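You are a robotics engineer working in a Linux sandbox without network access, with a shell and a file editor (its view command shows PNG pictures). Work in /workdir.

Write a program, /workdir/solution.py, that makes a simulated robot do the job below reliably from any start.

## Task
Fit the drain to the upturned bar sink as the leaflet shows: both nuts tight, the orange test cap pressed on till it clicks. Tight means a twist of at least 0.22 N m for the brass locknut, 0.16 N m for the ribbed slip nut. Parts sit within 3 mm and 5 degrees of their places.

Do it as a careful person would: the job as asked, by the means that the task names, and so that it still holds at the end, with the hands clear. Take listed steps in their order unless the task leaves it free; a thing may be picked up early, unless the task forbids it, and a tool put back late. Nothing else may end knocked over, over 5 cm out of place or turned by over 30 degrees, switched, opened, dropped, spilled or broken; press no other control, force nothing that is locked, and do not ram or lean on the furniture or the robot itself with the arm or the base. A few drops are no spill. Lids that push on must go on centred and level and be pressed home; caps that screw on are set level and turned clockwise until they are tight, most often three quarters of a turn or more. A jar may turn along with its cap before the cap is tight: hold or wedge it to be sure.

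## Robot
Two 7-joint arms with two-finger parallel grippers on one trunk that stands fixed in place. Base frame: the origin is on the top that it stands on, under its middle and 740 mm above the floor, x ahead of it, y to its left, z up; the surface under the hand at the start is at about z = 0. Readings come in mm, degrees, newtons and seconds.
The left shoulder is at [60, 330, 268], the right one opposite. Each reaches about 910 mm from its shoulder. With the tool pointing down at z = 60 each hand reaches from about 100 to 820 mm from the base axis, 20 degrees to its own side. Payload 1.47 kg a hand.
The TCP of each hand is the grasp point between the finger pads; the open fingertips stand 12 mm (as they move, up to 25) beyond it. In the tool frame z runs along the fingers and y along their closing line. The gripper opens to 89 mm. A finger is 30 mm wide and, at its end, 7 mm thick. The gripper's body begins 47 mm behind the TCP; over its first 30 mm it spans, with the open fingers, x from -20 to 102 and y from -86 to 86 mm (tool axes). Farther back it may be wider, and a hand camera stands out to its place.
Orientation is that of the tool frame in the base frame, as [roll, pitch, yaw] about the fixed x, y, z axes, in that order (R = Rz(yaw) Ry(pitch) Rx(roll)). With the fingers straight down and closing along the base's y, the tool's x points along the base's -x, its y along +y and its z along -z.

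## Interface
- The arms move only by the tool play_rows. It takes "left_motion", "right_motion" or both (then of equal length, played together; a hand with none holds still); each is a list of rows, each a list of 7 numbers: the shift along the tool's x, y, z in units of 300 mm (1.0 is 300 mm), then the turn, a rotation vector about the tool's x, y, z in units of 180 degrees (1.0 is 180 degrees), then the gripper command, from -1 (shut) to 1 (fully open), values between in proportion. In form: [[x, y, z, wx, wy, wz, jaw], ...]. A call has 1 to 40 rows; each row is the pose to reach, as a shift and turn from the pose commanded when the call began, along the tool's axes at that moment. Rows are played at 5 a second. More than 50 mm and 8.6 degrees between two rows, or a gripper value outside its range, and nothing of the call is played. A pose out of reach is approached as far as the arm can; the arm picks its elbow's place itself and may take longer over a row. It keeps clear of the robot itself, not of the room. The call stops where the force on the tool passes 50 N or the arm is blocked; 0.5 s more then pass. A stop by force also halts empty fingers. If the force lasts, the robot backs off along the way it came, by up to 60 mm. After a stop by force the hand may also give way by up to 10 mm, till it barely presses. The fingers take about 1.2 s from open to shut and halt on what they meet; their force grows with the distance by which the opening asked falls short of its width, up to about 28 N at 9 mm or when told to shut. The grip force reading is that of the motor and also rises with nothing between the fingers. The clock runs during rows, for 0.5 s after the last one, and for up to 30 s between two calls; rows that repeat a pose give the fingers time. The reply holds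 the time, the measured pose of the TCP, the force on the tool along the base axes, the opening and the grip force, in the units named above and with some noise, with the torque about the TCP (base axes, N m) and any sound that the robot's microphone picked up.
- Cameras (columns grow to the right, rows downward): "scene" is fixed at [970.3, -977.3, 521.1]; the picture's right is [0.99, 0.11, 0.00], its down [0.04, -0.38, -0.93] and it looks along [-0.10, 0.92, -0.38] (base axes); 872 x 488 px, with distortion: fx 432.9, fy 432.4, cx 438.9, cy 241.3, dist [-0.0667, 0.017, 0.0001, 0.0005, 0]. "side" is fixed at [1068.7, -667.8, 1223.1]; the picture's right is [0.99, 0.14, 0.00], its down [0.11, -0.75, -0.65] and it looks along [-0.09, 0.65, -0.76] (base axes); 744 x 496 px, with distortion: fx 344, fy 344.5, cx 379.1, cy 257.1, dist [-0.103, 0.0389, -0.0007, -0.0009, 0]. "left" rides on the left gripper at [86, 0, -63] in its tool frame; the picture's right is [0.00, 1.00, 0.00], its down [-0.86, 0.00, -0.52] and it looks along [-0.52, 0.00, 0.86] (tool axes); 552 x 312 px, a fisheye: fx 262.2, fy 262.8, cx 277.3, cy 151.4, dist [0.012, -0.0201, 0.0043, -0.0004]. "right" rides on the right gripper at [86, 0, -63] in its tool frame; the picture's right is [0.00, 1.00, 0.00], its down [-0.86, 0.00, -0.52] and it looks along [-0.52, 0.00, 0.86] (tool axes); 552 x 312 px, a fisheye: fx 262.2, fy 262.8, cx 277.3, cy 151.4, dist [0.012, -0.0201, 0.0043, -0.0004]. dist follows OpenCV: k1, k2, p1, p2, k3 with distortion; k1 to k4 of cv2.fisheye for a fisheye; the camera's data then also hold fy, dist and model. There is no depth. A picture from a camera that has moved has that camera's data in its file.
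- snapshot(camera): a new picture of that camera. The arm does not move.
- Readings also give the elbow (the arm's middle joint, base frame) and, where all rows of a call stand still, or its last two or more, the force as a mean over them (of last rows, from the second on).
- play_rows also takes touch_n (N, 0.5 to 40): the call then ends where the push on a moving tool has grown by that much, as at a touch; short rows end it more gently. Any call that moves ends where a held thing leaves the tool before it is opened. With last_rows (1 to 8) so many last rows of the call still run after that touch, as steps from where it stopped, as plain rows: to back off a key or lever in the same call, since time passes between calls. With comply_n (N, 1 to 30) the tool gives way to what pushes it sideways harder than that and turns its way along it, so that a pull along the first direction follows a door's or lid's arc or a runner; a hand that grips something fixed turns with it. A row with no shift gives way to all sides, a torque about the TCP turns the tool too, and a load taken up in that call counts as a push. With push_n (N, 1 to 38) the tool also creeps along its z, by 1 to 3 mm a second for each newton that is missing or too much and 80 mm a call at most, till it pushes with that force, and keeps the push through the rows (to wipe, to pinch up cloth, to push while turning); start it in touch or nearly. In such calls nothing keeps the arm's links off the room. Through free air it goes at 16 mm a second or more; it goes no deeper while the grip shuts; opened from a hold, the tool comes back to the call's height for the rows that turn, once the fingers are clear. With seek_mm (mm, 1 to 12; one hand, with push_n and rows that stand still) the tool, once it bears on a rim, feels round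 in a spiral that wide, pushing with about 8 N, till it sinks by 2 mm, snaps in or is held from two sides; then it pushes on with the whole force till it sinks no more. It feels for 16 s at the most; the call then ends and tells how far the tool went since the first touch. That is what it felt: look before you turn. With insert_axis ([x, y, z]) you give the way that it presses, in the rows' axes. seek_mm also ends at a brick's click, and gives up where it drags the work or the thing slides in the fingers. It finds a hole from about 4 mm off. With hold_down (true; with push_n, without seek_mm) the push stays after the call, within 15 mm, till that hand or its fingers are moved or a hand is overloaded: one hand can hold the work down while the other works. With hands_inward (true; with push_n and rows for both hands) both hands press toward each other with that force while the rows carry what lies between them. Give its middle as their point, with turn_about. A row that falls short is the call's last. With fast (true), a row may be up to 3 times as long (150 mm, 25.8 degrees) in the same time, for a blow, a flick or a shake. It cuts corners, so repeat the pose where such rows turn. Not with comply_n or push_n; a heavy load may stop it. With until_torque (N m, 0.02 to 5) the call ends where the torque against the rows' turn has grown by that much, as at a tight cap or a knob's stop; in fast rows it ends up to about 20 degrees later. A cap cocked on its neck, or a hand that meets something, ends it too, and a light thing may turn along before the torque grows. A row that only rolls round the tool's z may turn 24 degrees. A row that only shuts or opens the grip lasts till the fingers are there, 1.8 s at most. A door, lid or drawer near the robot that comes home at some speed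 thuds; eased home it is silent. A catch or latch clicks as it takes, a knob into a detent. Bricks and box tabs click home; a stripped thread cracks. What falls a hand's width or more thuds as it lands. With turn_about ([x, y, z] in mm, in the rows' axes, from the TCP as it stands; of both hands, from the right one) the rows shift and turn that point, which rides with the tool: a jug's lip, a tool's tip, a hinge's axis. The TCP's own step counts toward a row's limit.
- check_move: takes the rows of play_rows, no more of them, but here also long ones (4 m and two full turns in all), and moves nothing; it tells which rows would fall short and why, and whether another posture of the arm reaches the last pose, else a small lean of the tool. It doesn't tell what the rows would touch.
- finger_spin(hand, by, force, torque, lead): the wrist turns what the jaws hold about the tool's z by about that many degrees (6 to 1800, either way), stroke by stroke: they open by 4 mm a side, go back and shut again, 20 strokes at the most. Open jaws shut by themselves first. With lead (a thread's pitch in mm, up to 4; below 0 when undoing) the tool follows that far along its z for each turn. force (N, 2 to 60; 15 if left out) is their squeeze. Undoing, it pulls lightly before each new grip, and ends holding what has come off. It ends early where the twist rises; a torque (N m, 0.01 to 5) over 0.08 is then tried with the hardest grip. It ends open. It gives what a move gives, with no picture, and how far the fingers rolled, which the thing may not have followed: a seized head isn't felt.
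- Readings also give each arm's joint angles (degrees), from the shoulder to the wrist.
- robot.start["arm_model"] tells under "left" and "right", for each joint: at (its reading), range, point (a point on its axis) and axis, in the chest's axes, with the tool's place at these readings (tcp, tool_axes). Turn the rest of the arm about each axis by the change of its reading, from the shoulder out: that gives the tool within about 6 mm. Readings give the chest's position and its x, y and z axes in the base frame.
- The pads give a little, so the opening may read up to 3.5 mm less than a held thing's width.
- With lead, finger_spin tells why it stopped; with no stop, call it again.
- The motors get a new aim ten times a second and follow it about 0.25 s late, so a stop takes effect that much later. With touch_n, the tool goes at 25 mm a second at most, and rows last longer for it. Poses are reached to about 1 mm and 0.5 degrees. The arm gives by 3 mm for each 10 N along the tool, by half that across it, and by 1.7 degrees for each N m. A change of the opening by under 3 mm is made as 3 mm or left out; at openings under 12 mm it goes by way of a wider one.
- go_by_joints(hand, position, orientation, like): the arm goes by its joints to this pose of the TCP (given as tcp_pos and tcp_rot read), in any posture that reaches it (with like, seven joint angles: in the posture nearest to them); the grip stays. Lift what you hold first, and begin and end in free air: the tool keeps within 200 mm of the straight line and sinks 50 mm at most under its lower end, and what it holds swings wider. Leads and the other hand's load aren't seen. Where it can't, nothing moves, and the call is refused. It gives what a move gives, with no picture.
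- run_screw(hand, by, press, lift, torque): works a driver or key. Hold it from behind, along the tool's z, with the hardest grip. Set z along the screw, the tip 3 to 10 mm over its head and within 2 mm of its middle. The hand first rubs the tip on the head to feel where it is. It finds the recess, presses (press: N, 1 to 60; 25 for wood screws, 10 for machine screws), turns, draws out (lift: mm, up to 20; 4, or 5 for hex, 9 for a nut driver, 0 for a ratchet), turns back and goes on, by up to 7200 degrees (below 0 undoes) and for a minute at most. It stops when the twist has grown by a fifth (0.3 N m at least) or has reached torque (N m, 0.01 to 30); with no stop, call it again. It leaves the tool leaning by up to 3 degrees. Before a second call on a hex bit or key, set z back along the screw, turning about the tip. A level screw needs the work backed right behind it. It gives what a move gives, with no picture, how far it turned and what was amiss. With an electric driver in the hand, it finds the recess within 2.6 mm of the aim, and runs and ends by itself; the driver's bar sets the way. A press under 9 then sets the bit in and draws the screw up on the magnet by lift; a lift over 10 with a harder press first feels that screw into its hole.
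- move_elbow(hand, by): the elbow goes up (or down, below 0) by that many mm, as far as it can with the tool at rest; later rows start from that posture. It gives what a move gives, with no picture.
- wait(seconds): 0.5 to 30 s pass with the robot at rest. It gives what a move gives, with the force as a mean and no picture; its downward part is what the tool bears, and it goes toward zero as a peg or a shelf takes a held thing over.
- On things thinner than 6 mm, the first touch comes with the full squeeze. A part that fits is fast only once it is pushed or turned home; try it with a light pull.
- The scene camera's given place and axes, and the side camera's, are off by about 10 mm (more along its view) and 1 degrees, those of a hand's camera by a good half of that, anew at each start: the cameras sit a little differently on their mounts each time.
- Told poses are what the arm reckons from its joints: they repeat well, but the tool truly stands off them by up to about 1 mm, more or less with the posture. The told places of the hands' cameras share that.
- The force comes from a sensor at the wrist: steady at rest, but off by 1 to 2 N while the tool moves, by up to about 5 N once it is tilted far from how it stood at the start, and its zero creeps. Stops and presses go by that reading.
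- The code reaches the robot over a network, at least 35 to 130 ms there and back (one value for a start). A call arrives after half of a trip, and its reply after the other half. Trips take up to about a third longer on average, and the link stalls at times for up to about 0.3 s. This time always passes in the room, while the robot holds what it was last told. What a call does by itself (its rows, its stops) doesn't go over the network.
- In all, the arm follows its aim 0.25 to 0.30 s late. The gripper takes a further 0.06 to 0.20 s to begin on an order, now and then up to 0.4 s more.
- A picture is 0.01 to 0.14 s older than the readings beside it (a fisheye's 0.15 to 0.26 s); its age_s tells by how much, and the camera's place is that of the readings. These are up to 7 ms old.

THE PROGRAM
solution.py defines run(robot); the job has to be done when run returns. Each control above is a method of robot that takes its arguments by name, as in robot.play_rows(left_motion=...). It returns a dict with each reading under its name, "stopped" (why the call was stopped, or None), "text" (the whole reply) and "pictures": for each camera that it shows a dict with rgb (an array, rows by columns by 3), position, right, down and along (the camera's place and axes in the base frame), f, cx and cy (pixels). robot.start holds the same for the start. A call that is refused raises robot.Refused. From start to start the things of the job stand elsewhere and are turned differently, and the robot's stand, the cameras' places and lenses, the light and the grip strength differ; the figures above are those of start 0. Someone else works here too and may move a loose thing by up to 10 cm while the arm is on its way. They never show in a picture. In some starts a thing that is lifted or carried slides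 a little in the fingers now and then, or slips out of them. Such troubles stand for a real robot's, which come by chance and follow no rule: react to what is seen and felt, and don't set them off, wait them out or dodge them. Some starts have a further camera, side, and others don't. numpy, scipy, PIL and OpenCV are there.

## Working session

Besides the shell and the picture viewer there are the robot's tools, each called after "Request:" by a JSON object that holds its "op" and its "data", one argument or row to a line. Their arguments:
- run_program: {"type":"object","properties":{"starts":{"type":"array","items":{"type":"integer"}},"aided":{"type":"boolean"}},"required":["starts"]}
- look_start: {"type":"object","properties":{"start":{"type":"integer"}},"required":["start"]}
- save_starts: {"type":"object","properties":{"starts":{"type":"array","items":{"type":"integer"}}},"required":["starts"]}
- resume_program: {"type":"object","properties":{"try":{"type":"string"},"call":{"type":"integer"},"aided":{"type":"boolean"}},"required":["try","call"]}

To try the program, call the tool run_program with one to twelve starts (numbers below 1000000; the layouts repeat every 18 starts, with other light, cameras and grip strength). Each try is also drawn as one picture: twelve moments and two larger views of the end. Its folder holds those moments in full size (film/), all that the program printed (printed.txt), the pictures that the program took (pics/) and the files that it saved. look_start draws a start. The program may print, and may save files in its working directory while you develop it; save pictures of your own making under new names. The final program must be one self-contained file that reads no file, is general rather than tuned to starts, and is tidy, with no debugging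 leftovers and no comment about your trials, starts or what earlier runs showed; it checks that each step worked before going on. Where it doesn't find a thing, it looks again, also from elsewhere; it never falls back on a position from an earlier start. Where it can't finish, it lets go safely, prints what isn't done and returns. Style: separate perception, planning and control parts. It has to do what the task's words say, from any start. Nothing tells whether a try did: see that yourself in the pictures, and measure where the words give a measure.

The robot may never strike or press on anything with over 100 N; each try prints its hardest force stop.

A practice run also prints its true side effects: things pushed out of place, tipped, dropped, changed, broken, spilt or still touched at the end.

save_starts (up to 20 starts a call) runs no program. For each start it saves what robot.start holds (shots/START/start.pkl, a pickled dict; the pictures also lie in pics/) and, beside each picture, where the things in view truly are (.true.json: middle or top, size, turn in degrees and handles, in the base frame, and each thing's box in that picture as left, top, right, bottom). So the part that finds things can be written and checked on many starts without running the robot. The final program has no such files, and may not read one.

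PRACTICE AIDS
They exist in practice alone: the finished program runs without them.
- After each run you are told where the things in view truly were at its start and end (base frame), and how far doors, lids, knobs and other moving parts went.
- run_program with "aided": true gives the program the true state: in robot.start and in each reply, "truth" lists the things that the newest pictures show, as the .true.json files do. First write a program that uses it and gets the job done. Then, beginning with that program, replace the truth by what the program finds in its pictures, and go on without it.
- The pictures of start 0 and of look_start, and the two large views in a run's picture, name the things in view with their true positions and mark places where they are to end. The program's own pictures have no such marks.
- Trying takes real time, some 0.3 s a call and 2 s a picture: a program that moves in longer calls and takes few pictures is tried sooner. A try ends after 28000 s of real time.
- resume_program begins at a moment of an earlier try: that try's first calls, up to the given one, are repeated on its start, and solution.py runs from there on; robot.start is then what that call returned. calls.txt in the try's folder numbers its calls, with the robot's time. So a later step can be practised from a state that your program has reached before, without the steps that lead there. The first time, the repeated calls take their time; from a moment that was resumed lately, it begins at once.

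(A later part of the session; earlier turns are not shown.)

```bash
cd /workdir; ls; wc -l src/*.py; cat dev/mk.sh; ls runs | tail -5
```

```text
dev
pics
runs
shots
solution.py
src
start0
   60 src/a_geom.py
  249 src/b_parts.py
  174 src/c_view.py
   77 src/c_workplace.py
  101 src/c_x_find.py
   91 src/c_y_close.py
  242 src/d_kin.py
  165 src/e_plan.py
  148 src/f_grasp.py
  100 src/g_arm.py
  109 src/h_mover.py
  101 src/i_scout.py
  263 src/j_fitter.py
   70 src/k_job.py
 1950 total
#!/bin/bash
cat src/[a-y]_*.py "$@" > solution.py
021_start5
021_start7
022_start1
023_start1
024_start0
```

```bash
cd /workdir; cat src/a_geom.py src/b_parts.py
```

```text
import itertools
from dataclasses import dataclass, field, replace
from functools import cached_property

import cv2
import numpy as np
from scipy import ndimage
from scipy.optimize import least_squares
from scipy.spatial.transform import Rotation

UP = np.array([0.0, 0.0, 1.0])


def vec(*values):
    return np.array(values, float)


def unit(v):
    return v / np.maximum(np.linalg.norm(v, axis=-1, keepdims=True), 1e-12)


def turn(axis, degrees=1.0):
    """Rotation about `axis` by its length times `degrees`."""
    return Rotation.from_rotvec(np.asarray(axis, float) * degrees, degrees=True).as_matrix()


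def turn_between(start, end):
    """Rotation vector in degrees, in the base frame, from one orientation to another."""
    return Rotation.from_matrix(end @ np.swapaxes(start, -1, -2)).as_rotvec(degrees=True)


def heading(degrees):
    return vec(np.cos(np.radians(degrees)), np.sin(np.radians(degrees)), 0.0)


def bearing(v):
    return float(np.degrees(np.arctan2(v[1], v[0])))


def wrap(degrees, period=360.0):
    return (degrees + period / 2) % period - period / 2


def pointing_down(yaw):
    """Tool orientation with the fingers straight down and the camera on the side `yaw`."""
    return np.column_stack([heading(yaw), heading(yaw - 90.0), -UP])


def at_height(point, z):
    return vec(point[0], point[1], z)


def gap_xy(a, b):
    return float(np.hypot(a[0] - b[0], a[1] - b[1]))


def frame_on(axis):
    """Orthonormal frame whose third column is `axis`."""
    side = unit(np.cross(vec(0, 1, 0) if abs(axis[1]) < 0.9 else vec(1, 0, 0), axis))
    return np.column_stack([side, np.cross(axis, side), axis])


class Shape:
    """A solid of revolution. The profile (radius, height) runs anticlockwise; `flats` makes the outside a polygon."""
    CELL = 0.2

    def __init__(self, profile, flats=0):
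        self.profile, self.flats = np.array(profile, float), flats
        self.radius = self.profile[:, 0].max()
        self.low, self.high = self.profile[:, 1].min(), self.profile[:, 1].max()
        along = unit(np.roll(self.profile, -1, axis=0) - self.profile)
        self.normals = np.column_stack([along[:, 1], -along[:, 0]])
        self.section = np.zeros((int((self.high - self.low) / self.CELL) + 3, int(self.radius / self.CELL) + 3), np.uint8)
        cv2.fillPoly(self.section, [np.round((self.profile - (0, self.low)) / self.CELL + (0, 1)).astype(np.int32)], 1)
        self.section = ndimage.binary_erosion(self.section)

    def contains(self, points):
        column = np.hypot(points[..., 0], points[..., 1]) / self.CELL + 0.5
        row = (points[..., 2] - self.low) / self.CELL + 1.5
        rows, columns = self.section.shape
        return self.section[np.clip(row, 0, rows - 1).astype(int), np.minimum(column, columns - 1).astype(int)]

    def hides(self, points, eye):
        """Whether the solid stands between each point and the eye, all in its own frame."""
        ray = unit(eye - points)
        middle = vec(0, 0, (self.low + self.high) / 2)
        reach = np.hypot(self.radius, (self.high - self.low) / 2)
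        depths = np.sum((middle - points) * ray, axis=1)[:, None] + np.arange(-reach, reach, 0.9)
        return np.any(self.contains(points[:, None] + ray[:, None] * depths[..., None]) & (depths > 0.6), axis=1)

    def lowest(self, pose):
        return pose.centre[2] + np.min(self.profile[:, 1] * pose.axis[2] - self.profile[:, 0] * np.hypot(*pose.axis[:2]))

    def bounds(self, pose):
        half = vec(self.radius, self.radius, (self.high - self.low) / 2)
        return Block(pose.place(vec(0, 0, (self.high + self.low) / 2)), half, pose.axes, cylinder=True)

    def ring(self, radius, height, angles):
        """Points round the axis and the level directions that the surface faces there."""
        facing = angles
        if self.flats and radius == self.radius:
            pitch = 2 * np.pi / self.flats
            facing = (np.floor(angles / pitch) + 0.5) * pitch
            radius = radius / np.cos(angles - facing)
        points = np.column_stack([radius * np.cos(angles), radius * np.sin(angles), np.full(len(angles), height)])
        return points, np.column_stack([np.cos(facing), np.sin(facing), np.zeros(len(angles))])

    def edges(self, eye):
        """Edges seen from the eye: points, tangents, and the outward direction where they end the silhouette."""
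        found = []
        angles = np.radians(np.arange(3.75, 360, 7.5))
        for i, (radius, height) in enumerate(self.profile):
            if radius > 0:
                points, out = self.ring(radius, height, angles)
                before, after = (out * n[0] + UP * n[1] for n in self.normals[[i - 1, i]])
                seen = [np.sum((eye - points) * n, axis=1) > 0 for n in (before, after)]
                outward = (before + after) * (seen[0] != seen[1])[:, None]
                found.append([a[seen[0] | seen[1]] for a in (points, np.cross(UP, out), outward)])
            next_radius, next_height = self.profile[(i + 1) % len(self.profile)]
            distance = np.hypot(eye[0], eye[1])
            if not self.flats and radius == next_radius and next_height - height > 4 and distance > 1.2 * radius:
                grazing = np.arctan2(eye[1], eye[0]) + np.arccos(radius / distance) * vec(-1, 1)
                for level in np.arange(height + 1.5, next_height - 1, 2.0):
                    points, out = self.ring(radius, level, grazing)
                    found.append([points, np.tile(UP, (2, 1)), out])
        points, tangents, outward = (np.vstack(column) for column in zip(*found))
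        seen = ~self.hides(points, eye)
        return points[seen], tangents[seen], outward[seen]

    def surface(self, eye):
        """Points spread over the outer faces that the eye sees."""
        found = []
        angles = np.radians(np.arange(7.5, 360, 15))
        for a, b, normal in zip(self.profile, np.roll(self.profile, -1, axis=0), self.normals):
            count = int(np.linalg.norm(b - a) / 8) + 1
            if normal[0] > -0.5 and np.linalg.norm(b - a) > 1.9:
                for t in (np.arange(count) + 0.5) / count:
                    points, out = self.ring(*(a + (b - a) * t), angles)
                    found.append(points[np.sum(unit(eye - points) * (out * normal[0] + UP * normal[1]), axis=1) > 0.3])
        points = np.vstack(found)
        return points[~self.hides(points, eye)]


@dataclass
class Pose:
    """Where a part is: its middle, and its axes as columns (the third points up once it is fitted)."""
    centre: np.ndarray
    axes: np.ndarray = field(default_factory=lambda: np.eye(3))

    @property
    def axis(self):
        return self.axes[:, 2]

    @property
    def tilt(self):
        return float(np.degrees(np.arccos(np.clip(self.axis[2], -1, 1))))

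    def place(self, points):
        return points @ self.axes.T + self.centre

    def local(self, points):
        return (points - self.centre) @ self.axes

    def nudged(self, change, axes=np.eye(3)):
        """Shifted by the first three numbers and turned by the last three (degrees), both along the given axes."""
        return Pose(self.centre + axes @ change[:3], turn(axes @ change[3:6]) @ self.axes)

    def raised(self, height):
        return Pose(self.centre + height * UP, self.axes)

    def drawn_back(self, distance):
        return Pose(self.centre - distance * self.axis, self.axes)

    def within(self, frame):
        return Pose(frame.local(self.centre), frame.axes.T @ self.axes)

    def carried_by(self, frame):
        return Pose(frame.place(self.centre), frame.axes @ self.axes)


class Assembly:
    """Shapes that move as one, each with its pose in the assembly's frame."""

    def __init__(self, members):
        self.members = members

    def edges(self, eye):
        found = []
        for shape, pose in self.members:
            points, tangents, outward = shape.edges(pose.local(eye))
            points = pose.place(points)
            hidden = [other.hides(at.local(points), at.local(eye)) for other, at in self.members if other is not shape]
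            seen = ~np.any([np.zeros(len(points)), *hidden], axis=0)
            found.append((points[seen], tangents[seen] @ pose.axes.T, outward[seen] @ pose.axes.T))
        return tuple(np.vstack(column) for column in zip(*found))


@dataclass
class Block:
    """An obstacle: a box, or an upright cylinder in that box, whose faces are pushed out by `radius`."""
    centre: np.ndarray
    half: np.ndarray
    axes: np.ndarray = field(default_factory=lambda: np.eye(3))
    radius: float = 0.0
    cylinder: bool = False

    @staticmethod
    def capsule(a, b, radius):
        a, b = np.asarray(a, float), np.asarray(b, float)
        return Block((a + b) / 2, vec(0, 0, np.linalg.norm(b - a) / 2), frame_on(unit(b - a)), radius)

    def distance(self, points):
        local = np.abs((points - self.centre) @ self.axes)
        if self.cylinder:
            local[..., :2] = np.linalg.norm(local[..., :2], axis=-1, keepdims=True) * vec(1, 0)
        d = local - self.half
        return np.linalg.norm(np.maximum(d, 0.0), axis=-1) + np.minimum(d.max(axis=-1), 0.0) - self.radius

    def hides(self, points, eye):
        """Whether the line from the eye to each point passes through the block's bounding box."""
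        start, rays, half = (eye - self.centre) @ self.axes, (points - eye) @ self.axes + 1e-9, self.half + self.radius
        near, far = (-np.sign(rays) * half - start) / rays, (np.sign(rays) * half - start) / rays
        return np.maximum(near.max(axis=-1), 0.0) < np.minimum(far.min(axis=-1), 1.0)


class Sheet:
    """A flat convex polygon, its corners anticlockwise from above, with points spread along its border."""

    def __init__(self, corners, spacing):
        corners = np.array(corners, float)
        sides = list(zip(corners, np.roll(corners, -1, axis=0)))
        shares = [(np.arange(n) + 0.5) / n for n in (int(np.linalg.norm(b - a) / spacing) + 1 for a, b in sides)]
        self.points = np.vstack([a + (b - a) * t[:, None] for (a, b), t in zip(sides, shares)])
        self.tangents = np.vstack([np.tile(unit(b - a), (len(t), 1)) for (a, b), t in zip(sides, shares)])
        self.outward = np.cross(self.tangents, unit(np.cross(corners[1] - corners[0], corners[2] - corners[1])))

    def edges(self, eye):
        return self.points, self.tangents, self.outward


def fingertip(opening):
    """How far the fingertips stand beyond the TCP: they swing on 55 mm links."""
    return np.sqrt(55.0 ** 2 - (opening / 2 - 9.0) ** 2) - 30.0


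def finger_balls(opening):
    """Centres (tool frame) and radii of spheres that fill the fingers and their links."""
    tip, balls = fingertip(opening), []
    for side, x in itertools.product((-1, 1), (-11, -4, 4, 11)):
        balls += [(x, side * (opening / 2 + r), tip - back, r) for back, r in ((3.5, 3.5), (9, 4), (15, 4.5), (22, 5), (30, 6), (40, 7))]
        balls += [(x / 2, side * (opening / 2 + out), tip - back, 12) for out, back in ((14, 50), (20, 64))]
    balls = np.array(balls)
    return balls[:, :3], balls[:, 3]


def ring_shape(inner, outer, height, flats=0):
    return Shape([(inner, -height / 2), (outer, -height / 2), (outer, height / 2), (inner, height / 2)], flats)


@dataclass(eq=False)
class Part:
    name: str
    shape: Shape
    colour: str
    width: float          # across the fingers
    overlap: tuple        # how far the fingertips reach past the band: wanted, and at least
    release: tuple        # heights of its middle between which it may be let go on the spigot
    rest: float           # height of its middle once it has been let go there
    seat: float           # height of its middle once it is fitted
    band: float = 0.0     # where the pads hold it, above its middle
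    squeeze: float = 0.0  # opening asked of the fingers


@dataclass
class Thread:
    """How a nut is screwed down."""
    twist: float    # N m that it is tightened to; well over what the job asks, since the reading is noisy
    lean: float     # of the tool, to keep the palm off what stands above the nut
    overlap: float  # how far the fingertips reach past the nut's middle
    strokes: tuple  # degrees that one stroke may turn, the best first
    pace: float     # degrees a row
    pitch: float = 2.15


LEAFLET_HALF, LEAFLET_HEIGHT, LEAFLET_BACK, LEAFLET_FRONT = 210.0, 265.0, -53.0, 96.0
LEAFLET = Sheet([(LEAFLET_FRONT, -LEAFLET_HALF, 0), (LEAFLET_FRONT, LEAFLET_HALF, 0),
                 (LEAFLET_BACK, LEAFLET_HALF, LEAFLET_HEIGHT), (LEAFLET_BACK, -LEAFLET_HALF, LEAFLET_HEIGHT)], 14)
BENCH_DEPTH, BENCH_WIDTH = 795.0, 1215.0
BENCH = Sheet([(0, 0, 0), (-BENCH_DEPTH, 0, 0), (-BENCH_DEPTH, -BENCH_WIDTH, 0), (0, -BENCH_WIDTH, 0)], 30)
SINK_RIM = Sheet([(135, -120, 2), (135, 120, 2), (120, 135, 2), (-120, 135, 2), (-135, 120, 2), (-135, -120, 2),
                  (-120, -135, 2), (120, -135, 2)], 22)
SPIGOT = Shape([(15.1, -40), (22.5, -40), (22.5, -24.3), (17.5, -20.5), (17.5, -11.5), (19.4, -11.5), (19.4, 0), (15.1, 0)])
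SPIGOT_TOP, BOWL_TOP, BOWL_HALF, RIM_HALF = 140.0, 100.0, 115.0, 135.0
GASKET = Part("rubber gasket", ring_shape(23.6, 29.8, 4), "black", 60, (7.5, 3.0), (139, 153), 102, 102, squeeze=39)
FRICTION_RING = Part("friction ring", ring_shape(23.5, 29.8, 2), "red", 60, (4.0, 0.0), (107, 122), 105, 105)
LOCKNUT = Part("locknut", ring_shape(23.0, 28.5, 11, flats=8), "brass", 57, (4.5, 0.0), (117, 124), 120.5, 111.5)
WASHER = Part("tailpiece washer", Shape([
    (10.7, -6.25), (13.6, -6.25), (13.6, -1.25), (19, -1.25), (19, 1.25), (13.6, 1.25), (13.6, 4.6), (12.1, 6.5), (10.7, 6.5)]),
    "white", 38, (3.5, 0.5), (139, 144), 141.25, 141.25)
TAILPIECE = Part("tailpiece", Shape([(14.2, -37.5), (19, -37.5), (19, -36.2), (15.8, -36.2), (15.8, 37.5), (14.2, 37.5)]),
                 "brass", 32, (14.0, 4.0), (177.5, 182.5), 180, 180, band=20)
SLIP_NUT = Part("slip nut", Shape([(21.8, -8.5), (24.6, -8.5), (24.6, 8.5), (17, 8.5), (17, 5.6), (21.8, 5.6)]),
                "white", 51, (5.5, -1.0), (150, 200), 149, 140)
CAP = Part("test cap", Shape([(16.5, -10), (19.8, -10), (19.8, 8), (18.3, 10.3), (0, 10.3), (0, 7.5), (16.5, 7.5)]),
           "orange", 39, (6.0, -2.0), (210, 217), 213, 212)
PARTS = [GASKET, FRICTION_RING, LOCKNUT, WASHER, TAILPIECE, SLIP_NUT, CAP]
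THREADS = {LOCKNUT: Thread(0.42, 0, 3.0, (270, 180, 90), 18), SLIP_NUT: Thread(0.34, -38, 8.0, (120, 90, 60), 6)}
RINGS, RAIL_TOP, BOARD_TOP = PARTS[:3], 21.0, 9.0
LEVELS = (0.0, BOARD_TOP, RAIL_TOP, BOWL_TOP)
```

```bash
cd /workdir; cat src/c_view.py src/c_workplace.py
```

```text
class View:
    """A picture from a hand: its fisheye lens, the camera's place, and the fingers and arms that hide things in it."""

    def __init__(self, picture, tool, opening, screens=()):
        self.image = picture["rgb"].astype(np.float32)
        self.focal = vec(picture["f"], picture.get("fy", picture["f"]))
        self.middle = vec(picture["cx"], picture["cy"])
        self.dist = [*picture["dist"][::-1], 1.0]
        axes = np.column_stack([picture["right"], picture["down"], picture["along"]])
        self.told = self.frame = Pose(np.array(picture["position"], float), Rotation.from_matrix(axes).as_matrix())
        self.tool, self.opening, self.screens = tool, opening, list(screens)
        smooth = cv2.GaussianBlur(self.image, (0, 0), 0.6)
        self.slope = [cv2.Scharr(smooth, cv2.CV_32F, *order, scale=1 / 32) for order in ((1, 0), (0, 1))]
        self.light = cv2.GaussianBlur(self.image.mean(axis=2), (0, 0), 3)

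    def remount(self, mount):
        """Correct the told place of the camera by a shift and a turn in its own axes."""
        self.frame = Pose(np.zeros(3)).nudged(mount).carried_by(self.told)
        return self

    def project(self, points):
        local = self.frame.local(points)
        off = np.hypot(local[..., 0], local[..., 1]) + 1e-9
        angle = np.minimum(np.arctan2(off, local[..., 2]), 1.5)
        return local[..., :2] * (angle * np.polyval(self.dist, angle ** 2) / off)[..., None] * self.focal + self.middle

    def ground(self, pixels, height):
        """Where the rays through the pixels meet a level plane; far away for rays that do not."""
        flat = (pixels - self.middle) / self.focal
        angles = np.linspace(0, 1.4, 100)
        angle = np.interp(np.linalg.norm(flat, axis=-1, keepdims=True), angles * np.polyval(self.dist, angles ** 2), angles)
        rays = np.concatenate([unit(flat) * np.sin(angle), np.cos(angle)], axis=-1) @ self.frame.axes.T
        return self.frame.centre + rays * (self.frame.centre[2] - height) / np.maximum(-rays[..., 2:], 0.02)

    def shows(self, points):
        """Whether each point lies in the picture and is not behind a finger or a screen."""
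        pixels = self.project(points)
        inside = np.all((pixels > 2) & (pixels < vec(*self.image.shape[1::-1]) - 3), axis=-1)
        inside &= np.linalg.norm(pixels - self.middle, axis=-1) < self.image.shape[1] * 0.5 - 6
        centres, radii = finger_balls(self.opening)
        centres, rays = self.tool.place(centres) - self.frame.centre, points - self.frame.centre
        lengths = np.linalg.norm(rays, axis=-1, keepdims=True)
        ahead = rays / lengths @ centres.T
        along = np.minimum(ahead, lengths)
        inside &= np.all(np.sum(centres ** 2, axis=1) + along * (along - 2 * ahead) > (radii + 1.0) ** 2, axis=-1)
        for screen in self.screens:
            inside &= ~screen.hides(points, self.frame.centre)
        return inside

    def coarse_pixels(self):
        rows, columns = self.image.shape[:2]
        return np.stack(np.meshgrid(np.arange(1.5, columns, 4), np.arange(1.5, rows, 4)), axis=-1)

    def full_size(self, mask):
        return cv2.resize(mask.astype(np.uint8), self.image.shape[1::-1], interpolation=cv2.INTER_NEAREST) > 0

    @cached_property
    def open_pixels(self):
        """Mask of the pixels that show the room rather than the robot."""
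        return self.full_size(ndimage.binary_erosion(self.shows(self.ground(self.coarse_pixels(), 0.0))))

    @cached_property
    def tones(self):
        """For each pixel, in logarithms: redness, yellowness and brightness."""
        red, green, blue = np.moveaxis(np.log(cv2.GaussianBlur(self.image, (0, 0), 0.5) + 8.0), 2, 0)
        return np.dstack([red - green, green - blue, green])

    def edge_strength(self, pixels, normals):
        """Contrast across the given directions; `pixels` has a row of samples for each direction."""
        across = sum(sample(s, pixels) * normals[:, None, i, None] for i, s in enumerate(self.slope))
        return np.linalg.norm(across, axis=-1)


def sample(image, pixels):
    pixels = np.atleast_2d(pixels).astype(np.float32)
    values = cv2.remap(image, pixels.reshape(len(pixels), -1, 2), None, cv2.INTER_LINEAR, borderMode=cv2.BORDER_REPLICATE)
    return values.reshape(pixels.shape[:-1] + image.shape[2:])


class Outline:
    """The edges of a shape as they should appear in a view."""

    def __init__(self, shape, pose, view, others=()):
        points, tangents, outward = shape.edges(pose.local(view.frame.centre))
        seen = unobstructed(pose.place(points), view, others)
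        self.view, self.points = view, points[seen]
        self.pixels = view.project(pose.place(self.points))
        along = unit(view.project(pose.place(self.points + 0.1 * tangents[seen])) - self.pixels)
        self.normals = np.column_stack([along[:, 1], -along[:, 0]])
        self.outer = np.linalg.norm(outward[seen], axis=1) > 0
        out = view.project(pose.place(self.points + 0.1 * outward[seen])) - self.pixels
        self.normals[np.sum(out * self.normals, axis=1) < 0] *= -1

    def nearest_edges(self, reach):
        """Offset (pixels) along each normal to the best edge within reach, and a weight for it."""
        steps = np.arange(-reach - 0.5, reach + 0.6, 0.5)
        strength = self.view.edge_strength(self.pixels[:, None] + self.normals[:, None] * steps[:, None], self.normals)
        left, middle, right = strength[:, :-2], strength[:, 1:-1], strength[:, 2:]
        peaks = middle * (middle >= left) * (middle > right)
        best = np.argmax(np.sqrt(peaks) * np.exp(-(steps[1:-1] / reach) ** 2), axis=1)
        a, b, c, height = (v[np.arange(len(best)), best] for v in (left, middle, right, peaks))
        offsets = steps[1:-1][best] + 0.25 * np.clip((c - a) / np.maximum(2 * b - a - c, 1e-3), -1, 1)
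        return offsets, self.saturate(height[:, None], self.pixels[:, None])[:, 0]

    def saturate(self, strength, pixels):
        contrast = (strength / (sample(self.view.light, pixels) + 25.0)) ** 2
        return contrast / (contrast + 0.05 ** 2)

    def support(self, shifts):
        """Mean edge evidence (0 to 1) for the outline moved by each shift in the picture."""
        pixels = self.pixels[:, None] + shifts
        return self.saturate(self.view.edge_strength(pixels, self.normals), pixels).mean(axis=0)

    def agreement(self):
        """Share of the outline that lies on edges of the picture."""
        offsets, weights = self.nearest_edges(2.0)
        return float(np.mean(weights * np.exp(-(offsets / 0.9) ** 2)))


def unobstructed(points, view, others):
    seen = view.shows(points)
    for shape, pose in others:
        seen &= ~shape.hides(pose.local(points), pose.local(view.frame.centre))
    return seen


MOUNT_SLACK = vec(5, 5, 5, 0.5, 0.5, 0.5)


def fit(shape, pose, views, slack, others=(), axes=np.eye(3), mount=None, reaches=(4, 3, 2, 1.5, 1.5)):
    """The pose that lays the shape's edges on those of the views.

    `slack` is how far each of the six coordinates may stray (mm, degrees, along `axes`). With `mount`,
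    the camera's mount is fitted too, and corrected in place.
    """
    slack = np.array([*slack, *(() if mount is None else MOUNT_SLACK)], float)
    state = np.array([*np.zeros(6), *(() if mount is None else mount)])

    def misses(values):
        moved = pose.nudged(values, axes)
        for view in views if mount is not None else ():
            view.remount(values[6:])
        return np.concatenate([np.sum((o.view.project(moved.place(o.points)) - o.pixels) * o.normals, axis=1) for o in outlines])

    for reach in reaches:
        outlines = [o for o in (Outline(shape, pose.nudged(state, axes), view, others) for view in views) if len(o.points) > 8]
        if not outlines:
            break
        offsets, weights = (np.concatenate(column) for column in zip(*(o.nearest_edges(reach) for o in outlines)))
        jacobian = np.column_stack([misses(state + 0.05 * step) / 0.05 for step in np.eye(len(state))])
        change = np.zeros(len(state))
        for scale in (reach, reach / 2, reach / 3, reach / 4):
            trust = weights / (1 + ((jacobian @ change - offsets) / scale) ** 2) ** 2
            normal = jacobian.T * trust @ jacobian + np.diag(slack ** -2)
            change = np.linalg.solve(normal, jacobian.T @ (trust * offsets) - state / slack ** 2)
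        state = state + change
        misses(state)
    if mount is not None:
        mount[:] = state[6:]
    return pose.nudged(state, axes)


def slide_onto(shape, pose, view, reach, others=()):
    """The pose, moved level by up to `reach` mm, at which the outline finds most edges."""
    outline = Outline(shape, pose, view, others)
    if len(outline.points) < 12:
        return pose
    step = np.linalg.norm(pose.centre - view.frame.centre) / view.focal[0]
    grid = np.arange(-reach, reach + step, step)
    moves = np.array([(x, y, 0) for x in grid for y in grid if np.hypot(x, y) <= reach])
    support = outline.support(view.project(pose.centre + moves) - view.project(pose.centre))
    return Pose(pose.centre + moves[np.argmax(support)], pose.axes)


def wood_tone(view):
    """The tones of the bench top: the commonest among the yellower pixels before the robot."""
    pixels = view.coarse_pixels()
    ground = view.ground(pixels, 0.0)
    near = (np.linalg.norm(ground - vec(420, 0, 0), axis=-1) < 600) & view.shows(ground)
    tones = sample(view.tones, pixels)[near]
    tone = np.median(tones[tones[:, 1] > np.percentile(tones[:, 1], 65)], axis=0)
    for _ in range(4):
        tone = np.median(tones[np.linalg.norm((tones - tone)[:, :2], axis=1) < 0.1], axis=0)
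    return tone


def ramp(values, zero, one):
    return np.clip((values - zero) / (one - zero), 0.0, 1.0)


def wood_map(view):
    """For each pixel: how much it looks like the bench top (0 to 1), and whether it counts at all."""
    return np.dstack([ramp(view.tones[..., 1] - wood_tone(view)[1], -0.11, 0.0), view.open_pixels]).astype(np.float32)


def search_border(sheet, views, middle, spread, yaws, wooden):
    """The level pose at which the sheet's border parts wood from other things best, and how well (0 to 1)."""
    maps, best = [wood_map(view) for view in views], (-np.inf, middle, 0.0)
    for step, stride in ((20.0, 3), (5.0, 1)):
        grid = best[1] + np.array([(x, y, 0) for x in np.arange(-spread, spread + 1, step) for y in np.arange(-spread, spread + 1, step)])
        pairs = sheet.points[::stride] + vec(-1, 1)[:, None, None] * (0.7 * step + 4) * sheet.outward[::stride]
        best = (-np.inf,)
        for yaw in yaws:
            contrast, count = np.zeros(len(grid)), np.full(len(grid), 0.4 * pairs.shape[1])
            for view, likeness in zip(views, maps):
                values = sample(likeness, view.project(grid[:, None, None] + pairs @ turn(UP, yaw).T))
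                counts = values[..., 1].min(axis=1)
                contrast += np.sum((values[:, 0, :, 0] - values[:, 1, :, 0]) * counts, axis=1)
                count += counts.sum(axis=1)
            scores = (1 if wooden else -1) * contrast / count
            best = max(best, (scores.max(), grid[np.argmax(scores)], yaw), key=lambda found: found[0])
        spread, yaws = 30.0, best[2] + (yaws[1] - yaws[0]) * np.arange(-1, 1.1, 0.25)
    return Pose(best[1], turn(UP, best[2])), best[0]


LEVEL_SLACK = (10, 10, 0.01, 0.01, 0.01, 2)


def find_leaflet(views):
    pose, score = search_border(LEAFLET, views, vec(280, 100, 0), 320, np.arange(-70, 71, 6.0), wooden=False)
    return fit(LEAFLET, pose, views, LEVEL_SLACK), score


def find_bench(views, leaflet):
    """The bench's front left corner; the leaflet stands on it and faces about the same way."""
    middle, yaw = leaflet.place(vec(520, 620, 0)), bearing(leaflet.axes[:, 0])
    pose, score = search_border(BENCH, views, middle, 260, yaw + np.arange(-16, 17, 2.0), wooden=True)
    return fit(BENCH, pose, views, LEVEL_SLACK), score


def find_sink(views, middle):
    pose, score = search_border(SINK_RIM, views, at_height(middle, 0), 260, np.arange(0, 90, 7.5), wooden=False)
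    return fit(SINK_RIM, pose, views, LEVEL_SLACK).raised(SPIGOT_TOP), score


def calibrate(views, sink):
    """The correction of a hand camera's mount, and the sink's place, from views of the bare spigot."""
    alone = [fit(SPIGOT, slide_onto(SPIGOT, sink, view, 22), [view], (5, 5, 3, 0.01, 0.01, 0.01)) for view in views]
    pixels = [view.project(pose.centre) for view, pose in zip(views, alone)]

    def misses(values):
        centre = at_height(values[6:], SPIGOT_TOP)
        seen = [view.remount(values[:6]).project(centre) - pixel for view, pixel in zip(views, pixels)]
        return np.concatenate([*seen, 0.3 * values[:6] / MOUNT_SLACK])

    values = least_squares(misses, np.concatenate([np.zeros(6), sink.centre[:2]]), loss="soft_l1").x
    misses(values)
    mount, sink = values[:6], Pose(at_height(values[6:], SPIGOT_TOP), sink.axes)
    return mount, fit(SPIGOT, sink, views, (5, 5, 0.01, 0.01, 0.01, 0.01), mount=mount)
```

```bash
cd /workdir; cat src/c_x_find.py src/c_y_close.py
```

```text
COLOURS = {
    "black": lambda red, yellow, light: ramp(light, -0.35, -0.75) * ramp(np.maximum(red, yellow), 0.18, 0.06),
    "red": lambda red, yellow, light: ramp(red - yellow, 0.08, 0.22) * ramp(yellow, 0.22, 0.08) * ramp(red, 0.05, 0.15),
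    "orange": lambda red, yellow, light: ramp(red, 0.15, 0.28) * ramp(yellow, -0.06, 0.06) * ramp(red - 0.6 * yellow, -0.02, 0.08),
    "brass": lambda red, yellow, light: ramp(yellow - red, 0.08, 0.2) * ramp(yellow, 0.02, 0.1),
    "white": lambda red, yellow, light: ramp(red + yellow, -0.07, -0.18) * ramp(light, -1.1, -0.6)}


@dataclass
class Sighting:
    pose: Pose
    score: float  # colour contrast plus agreement of the edges, each 0 to 1


def colour_map(view, colour, wood):
    return COLOURS[colour](*np.moveaxis(view.tones - wood, 2, 0)).astype(np.float32)


def local_wood(view, tone, bench_mask):
    """For each pixel, the tones of the bare wood around it."""
    change = view.tones - tone
    weight = bench_mask * np.exp(-np.sum((change / vec(0.12, 0.1, 0.6)) ** 2, axis=2, dtype=np.float32))
    total = cv2.blur(np.dstack([change * weight[..., None], weight]).astype(np.float32), (71, 71))
    return tone + total[..., :3] / (total[..., 3:] + 0.03)


def evidence(shape, pose, view, colours, shifts, others=()):
    """For each shift in the picture: the colour contrast of the shape with its surroundings, and its outline."""
    outline = Outline(shape, pose, view, others)
    surface = pose.place(shape.surface(pose.local(view.frame.centre)))
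    seen = unobstructed(surface, view, others)
    if np.sum(seen) < max(6, 0.3 * len(seen)) or np.sum(outline.outer) < 10:
        return np.zeros(len(shifts)), None
    margin = 1.5 + 1.5 * view.focal[0] / np.linalg.norm(pose.centre - view.frame.centre)
    beyond = (outline.pixels + margin * outline.normals)[outline.outer]
    inside, outside = (sample(colours, pixels[:, None] + shifts).mean(axis=0) for pixels in (view.project(surface[seen]), beyond))
    return inside - outside, outline


def judge(shape, pose, view, colours, others=()):
    contrast, outline = evidence(shape, pose, view, colours, np.zeros((1, 2)), others)
    return Sighting(pose, contrast[0] + outline.agreement() if outline else 0.0)


def best_move(shape, pose, view, colours, moves, others=()):
    """The best of the poses that the moves lead to."""
    shifts = view.project(pose.centre + moves) - view.project(pose.centre)
    contrast, outline = evidence(shape, pose, view, colours, shifts, others)
    scores = contrast + outline.support(shifts) if outline else contrast
    return Sighting(Pose(pose.centre + moves[np.argmax(scores)], pose.axes), scores.max())


def disc(radius, step):
    grid = step * np.arange(-int(radius / step), int(radius / step) + 1)
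    return np.array([(x, y, 0) for x in grid for y in grid if np.hypot(x, y) <= radius])


def resting_axes(part, any_way):
    """Ways in which a part may lie; with `any_way`, also those that only a fall would leave it in."""
    tilts = [(0, 1)] + ([(92, 24)] if part is TAILPIECE else [] if part in RINGS else [(20, 6)])
    if any_way:
        tilts += [(20, 6)] if part in RINGS else [(180, 1)] if part is TAILPIECE else [(180, 1), (90, 12)]
    spins = (0, 15, 30) if part.shape.flats else (0,)
    return [turn(heading(360 * i / count), tilt) @ turn(UP, spin) for tilt, count in tilts for i in range(count) for spin in spins]


def colour_spots(part, view, colours, count):
    """Pixels at the middles of the patches that have the part's colour and about its size."""
    size = part.shape.radius * view.focal[0] / view.frame.centre[2]
    blurred = cv2.GaussianBlur(colours, (0, 0), 0.7 * size)
    rows, columns = np.nonzero((blurred == ndimage.maximum_filter(blurred, int(2 * size) + 1)) & (blurred > 0.04))
    return np.column_stack([columns, rows])[np.argsort(-blurred[rows, columns])[:count]].astype(float)


def sight_at(part, view, colours, pixel, levels, any_way=False):
    """The part's likeliest pose near a pixel, resting on one of the levels."""
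    shape, found = part.shape, []
    for level, axes in itertools.product(levels, resting_axes(part, any_way)):
        centre = view.ground(pixel, level - shape.lowest(Pose(np.zeros(3), axes)))
        step = max(np.linalg.norm(centre - view.frame.centre) / view.focal[0], 1.5)
        found.append(best_move(shape, Pose(centre, axes), view, colours, disc(shape.radius + 4, step)))
    found = sorted(found, key=lambda sighting: -sighting.score)[:4]
    tilt = 2 if part in RINGS and not any_way else 8
    fitted = [fit(shape, s.pose, [view], (6, 6, 3, tilt, tilt, 10), reaches=(3, 2, 2, 1.5)) for s in found]
    return max((judge(shape, pose, view, colours) for pose in fitted), key=lambda sighting: sighting.score)


def sight_loose(part, view, cell, tone, any_way=False):
    """Sightings of a part that lies on the bench, the best first."""
    ground = view.ground(view.coarse_pixels(), 10.0)
    local = cell.bench.local(ground)
    bare = np.all((local[..., :2] < 0) & (local[..., :2] > -vec(BENCH_DEPTH, BENCH_WIDTH)), axis=-1)
    for block in cell.screens():
        bare &= ~block.hides(ground, view.frame.centre)
    bare = view.full_size(bare) & view.open_pixels
    colours = colour_map(view, part.colour, local_wood(view, tone, bare)) * bare
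    levels = ((RAIL_TOP, 4.0) if any_way else (RAIL_TOP,)) if part in RINGS else (4.0,)
    found = [sight_at(part, view, colours, pixel, levels, any_way) for pixel in colour_spots(part, view, colours, 4)]
    return sorted(found, key=lambda sighting: -sighting.score)


def rail_bearing(view, ring):
    """The way the rails run under a ring: that of the stripes seen through its hole."""
    points = ring.centre + disc(19.0, 0.7)
    points = points[view.shows(points)]
    light = sample(view.tones, view.project(points))[:, 2]

    def striping(angle):
        bins = np.round((points - ring.centre) @ heading(angle + 90) + 20).astype(int)
        return np.sum(np.bincount(bins, light - light.mean()) ** 2 / np.maximum(np.bincount(bins), 1))

    return max(range(180), key=striping)


def likeness(part, pose, view, colours, others=()):
    """A sighting scored by how much of the part shows its colour, plus the agreement of its edges."""
    surface = pose.place(part.shape.surface(pose.local(view.frame.centre)))
    surface = surface[unobstructed(surface, view, others)]
    outline = Outline(part.shape, pose, view, others)
    if len(surface) < 3 or len(outline.points) < 9:
        return Sighting(pose, 0.0)
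    return Sighting(pose, float(sample(colours, view.project(surface)).mean()) + outline.agreement())


def best_fit(part, view, starts, slack, axes=np.eye(3), others=(), loyalty=0.05):
    """The best fit from several starting poses; the first of them wins by `loyalty` in a close call."""
    colours = colour_map(view, part.colour, wood_tone(view))
    rough = [likeness(part, fit(part.shape, pose, [view], slack, others, axes, reaches=(5, 3)), view, colours, others) for pose in starts[1:]]
    starts = starts[:1] + [sighting.pose for sighting in sorted(rough, key=lambda sighting: -sighting.score)[:3]]
    found = [likeness(part, fit(part.shape, pose, [view], slack, others, axes), view, colours, others) for pose in starts]
    best = max(found, key=lambda sighting: sighting.score)
    return found[0] if found[0].score > best.score - loyalty else best


def sight_held(part, view, held):
    """The part between the fingers, in the tool frame. It may have slid along the pads or swung between them."""
    pose, axes = held.carried_by(view.tool), view.tool.axes
    slides = [(0, 0, 0), *((x, z, 0) for x in (-6, -3, 0, 3, 6) for z in (-3, 0, 3, 7) if x or z), *((0, 0, a) for a in (-20, -10, 10, 20))]
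    starts = [pose.nudged(vec(x, 0, z, 0, angle, 0), axes) for x, z, angle in slides]
    found = best_fit(part, view, starts, (2, 0.2, 1, 0.3, 3, 0.3), axes)
    return Sighting(found.pose.within(view.tool), found.score)


def sight_stack(view, cell, others=()):
    """The sink's place from the spigot and all that is on it, and how well the picture bears it out."""
    stack = Assembly([(shape, pose.within(cell.sink)) for shape, pose in cell.stack()])
    starts = [cell.sink, slide_onto(stack, cell.sink, view, 12, others)]
    poses = [fit(stack, pose, [view], (3, 3, 0.01, 0.01, 0.01, 0.01), others, reaches=(3, 2, 1.5)) for pose in starts]
    outlines = [Outline(stack, pose, view, others) for pose in poses]
    found = [Sighting(pose, outline.agreement() if len(outline.points) > 30 else 0.0) for pose, outline in zip(poses, outlines)]
    return found[0] if found[0].score > found[1].score - 0.03 else found[1]


def sight_on_stack(part, view, cell, expected, rises):
    """The part on the spigot: where it is expected, or hung up higher by one of the rises."""
    others = [(shape, pose) for shape, pose in cell.stack() if shape is not part.shape]
    starts = [expected] + [expected.raised(rise) for rise in rises]
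    starts += [expected.nudged(vec(0, 0, rises[0], *(12 * heading(angle)))) for angle in range(0, 360, 60)]
    return best_fit(part, view, starts, (0.7, 0.7, 2, 1.5, 1.5, 5), others=others)


def refine(part, pose, views):
    """The pose of a resting part from close views: nearly level counts as level, and it stands on one of the levels."""
    shape = part.shape
    pose = fit(shape, pose, views, (5, 5, 3, 5, 5, 10))
    tilt_slack = 0.05 if pose.tilt < 5 else 3.0
    if pose.tilt < 5:
        pose = Pose(pose.centre, turn(UP, bearing(pose.axes[:, 0])))
    drop = min((shape.lowest(pose) - level for level in LEVELS), key=abs)
    if abs(drop) < 4.4:
        ray = pose.centre - views[-1].frame.centre
        pose = Pose(pose.centre - drop * ray / ray[2], pose.axes)
    return fit(shape, pose, views, (3, 3, 0.1 if abs(drop) < 4.4 else 2, tilt_slack, tilt_slack, 5), reaches=(2.5, 2, 1.5))


def sight_again(part, view, expected):
    """A loose part in a close view, looked for near where it is expected."""
    colours = colour_map(view, part.colour, wood_tone(view))
    step = np.linalg.norm(expected.centre - view.frame.centre) / view.focal[0] * 1.5
    shifted = best_move(part.shape, expected, view, colours, disc(24, step)).pose
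    levels = [level for level in LEVELS if abs(level - part.shape.lowest(expected)) < 14]
    fresh = sight_at(part, view, colours, view.project(shifted.centre), levels, expected.tilt > 40 and part is not TAILPIECE)
    found = [judge(part.shape, refine(part, pose, [view]), view, colours) for pose in (expected, shifted, fresh.pose)]
    return max(found, key=lambda sighting: sighting.score)


def shows_gasket(view, held):
    """Whether the gasket, which the fingers squeeze into an oval, crosses the line between them on the camera's side."""
    points = held.centre + np.array([[(x, y, 0) for y in np.arange(-6, 7)] for x in np.arange(20, 48)])
    return sample(colour_map(view, GASKET.colour, wood_tone(view)), view.project(view.tool.place(points))).mean(axis=1).max() > 0.6
```

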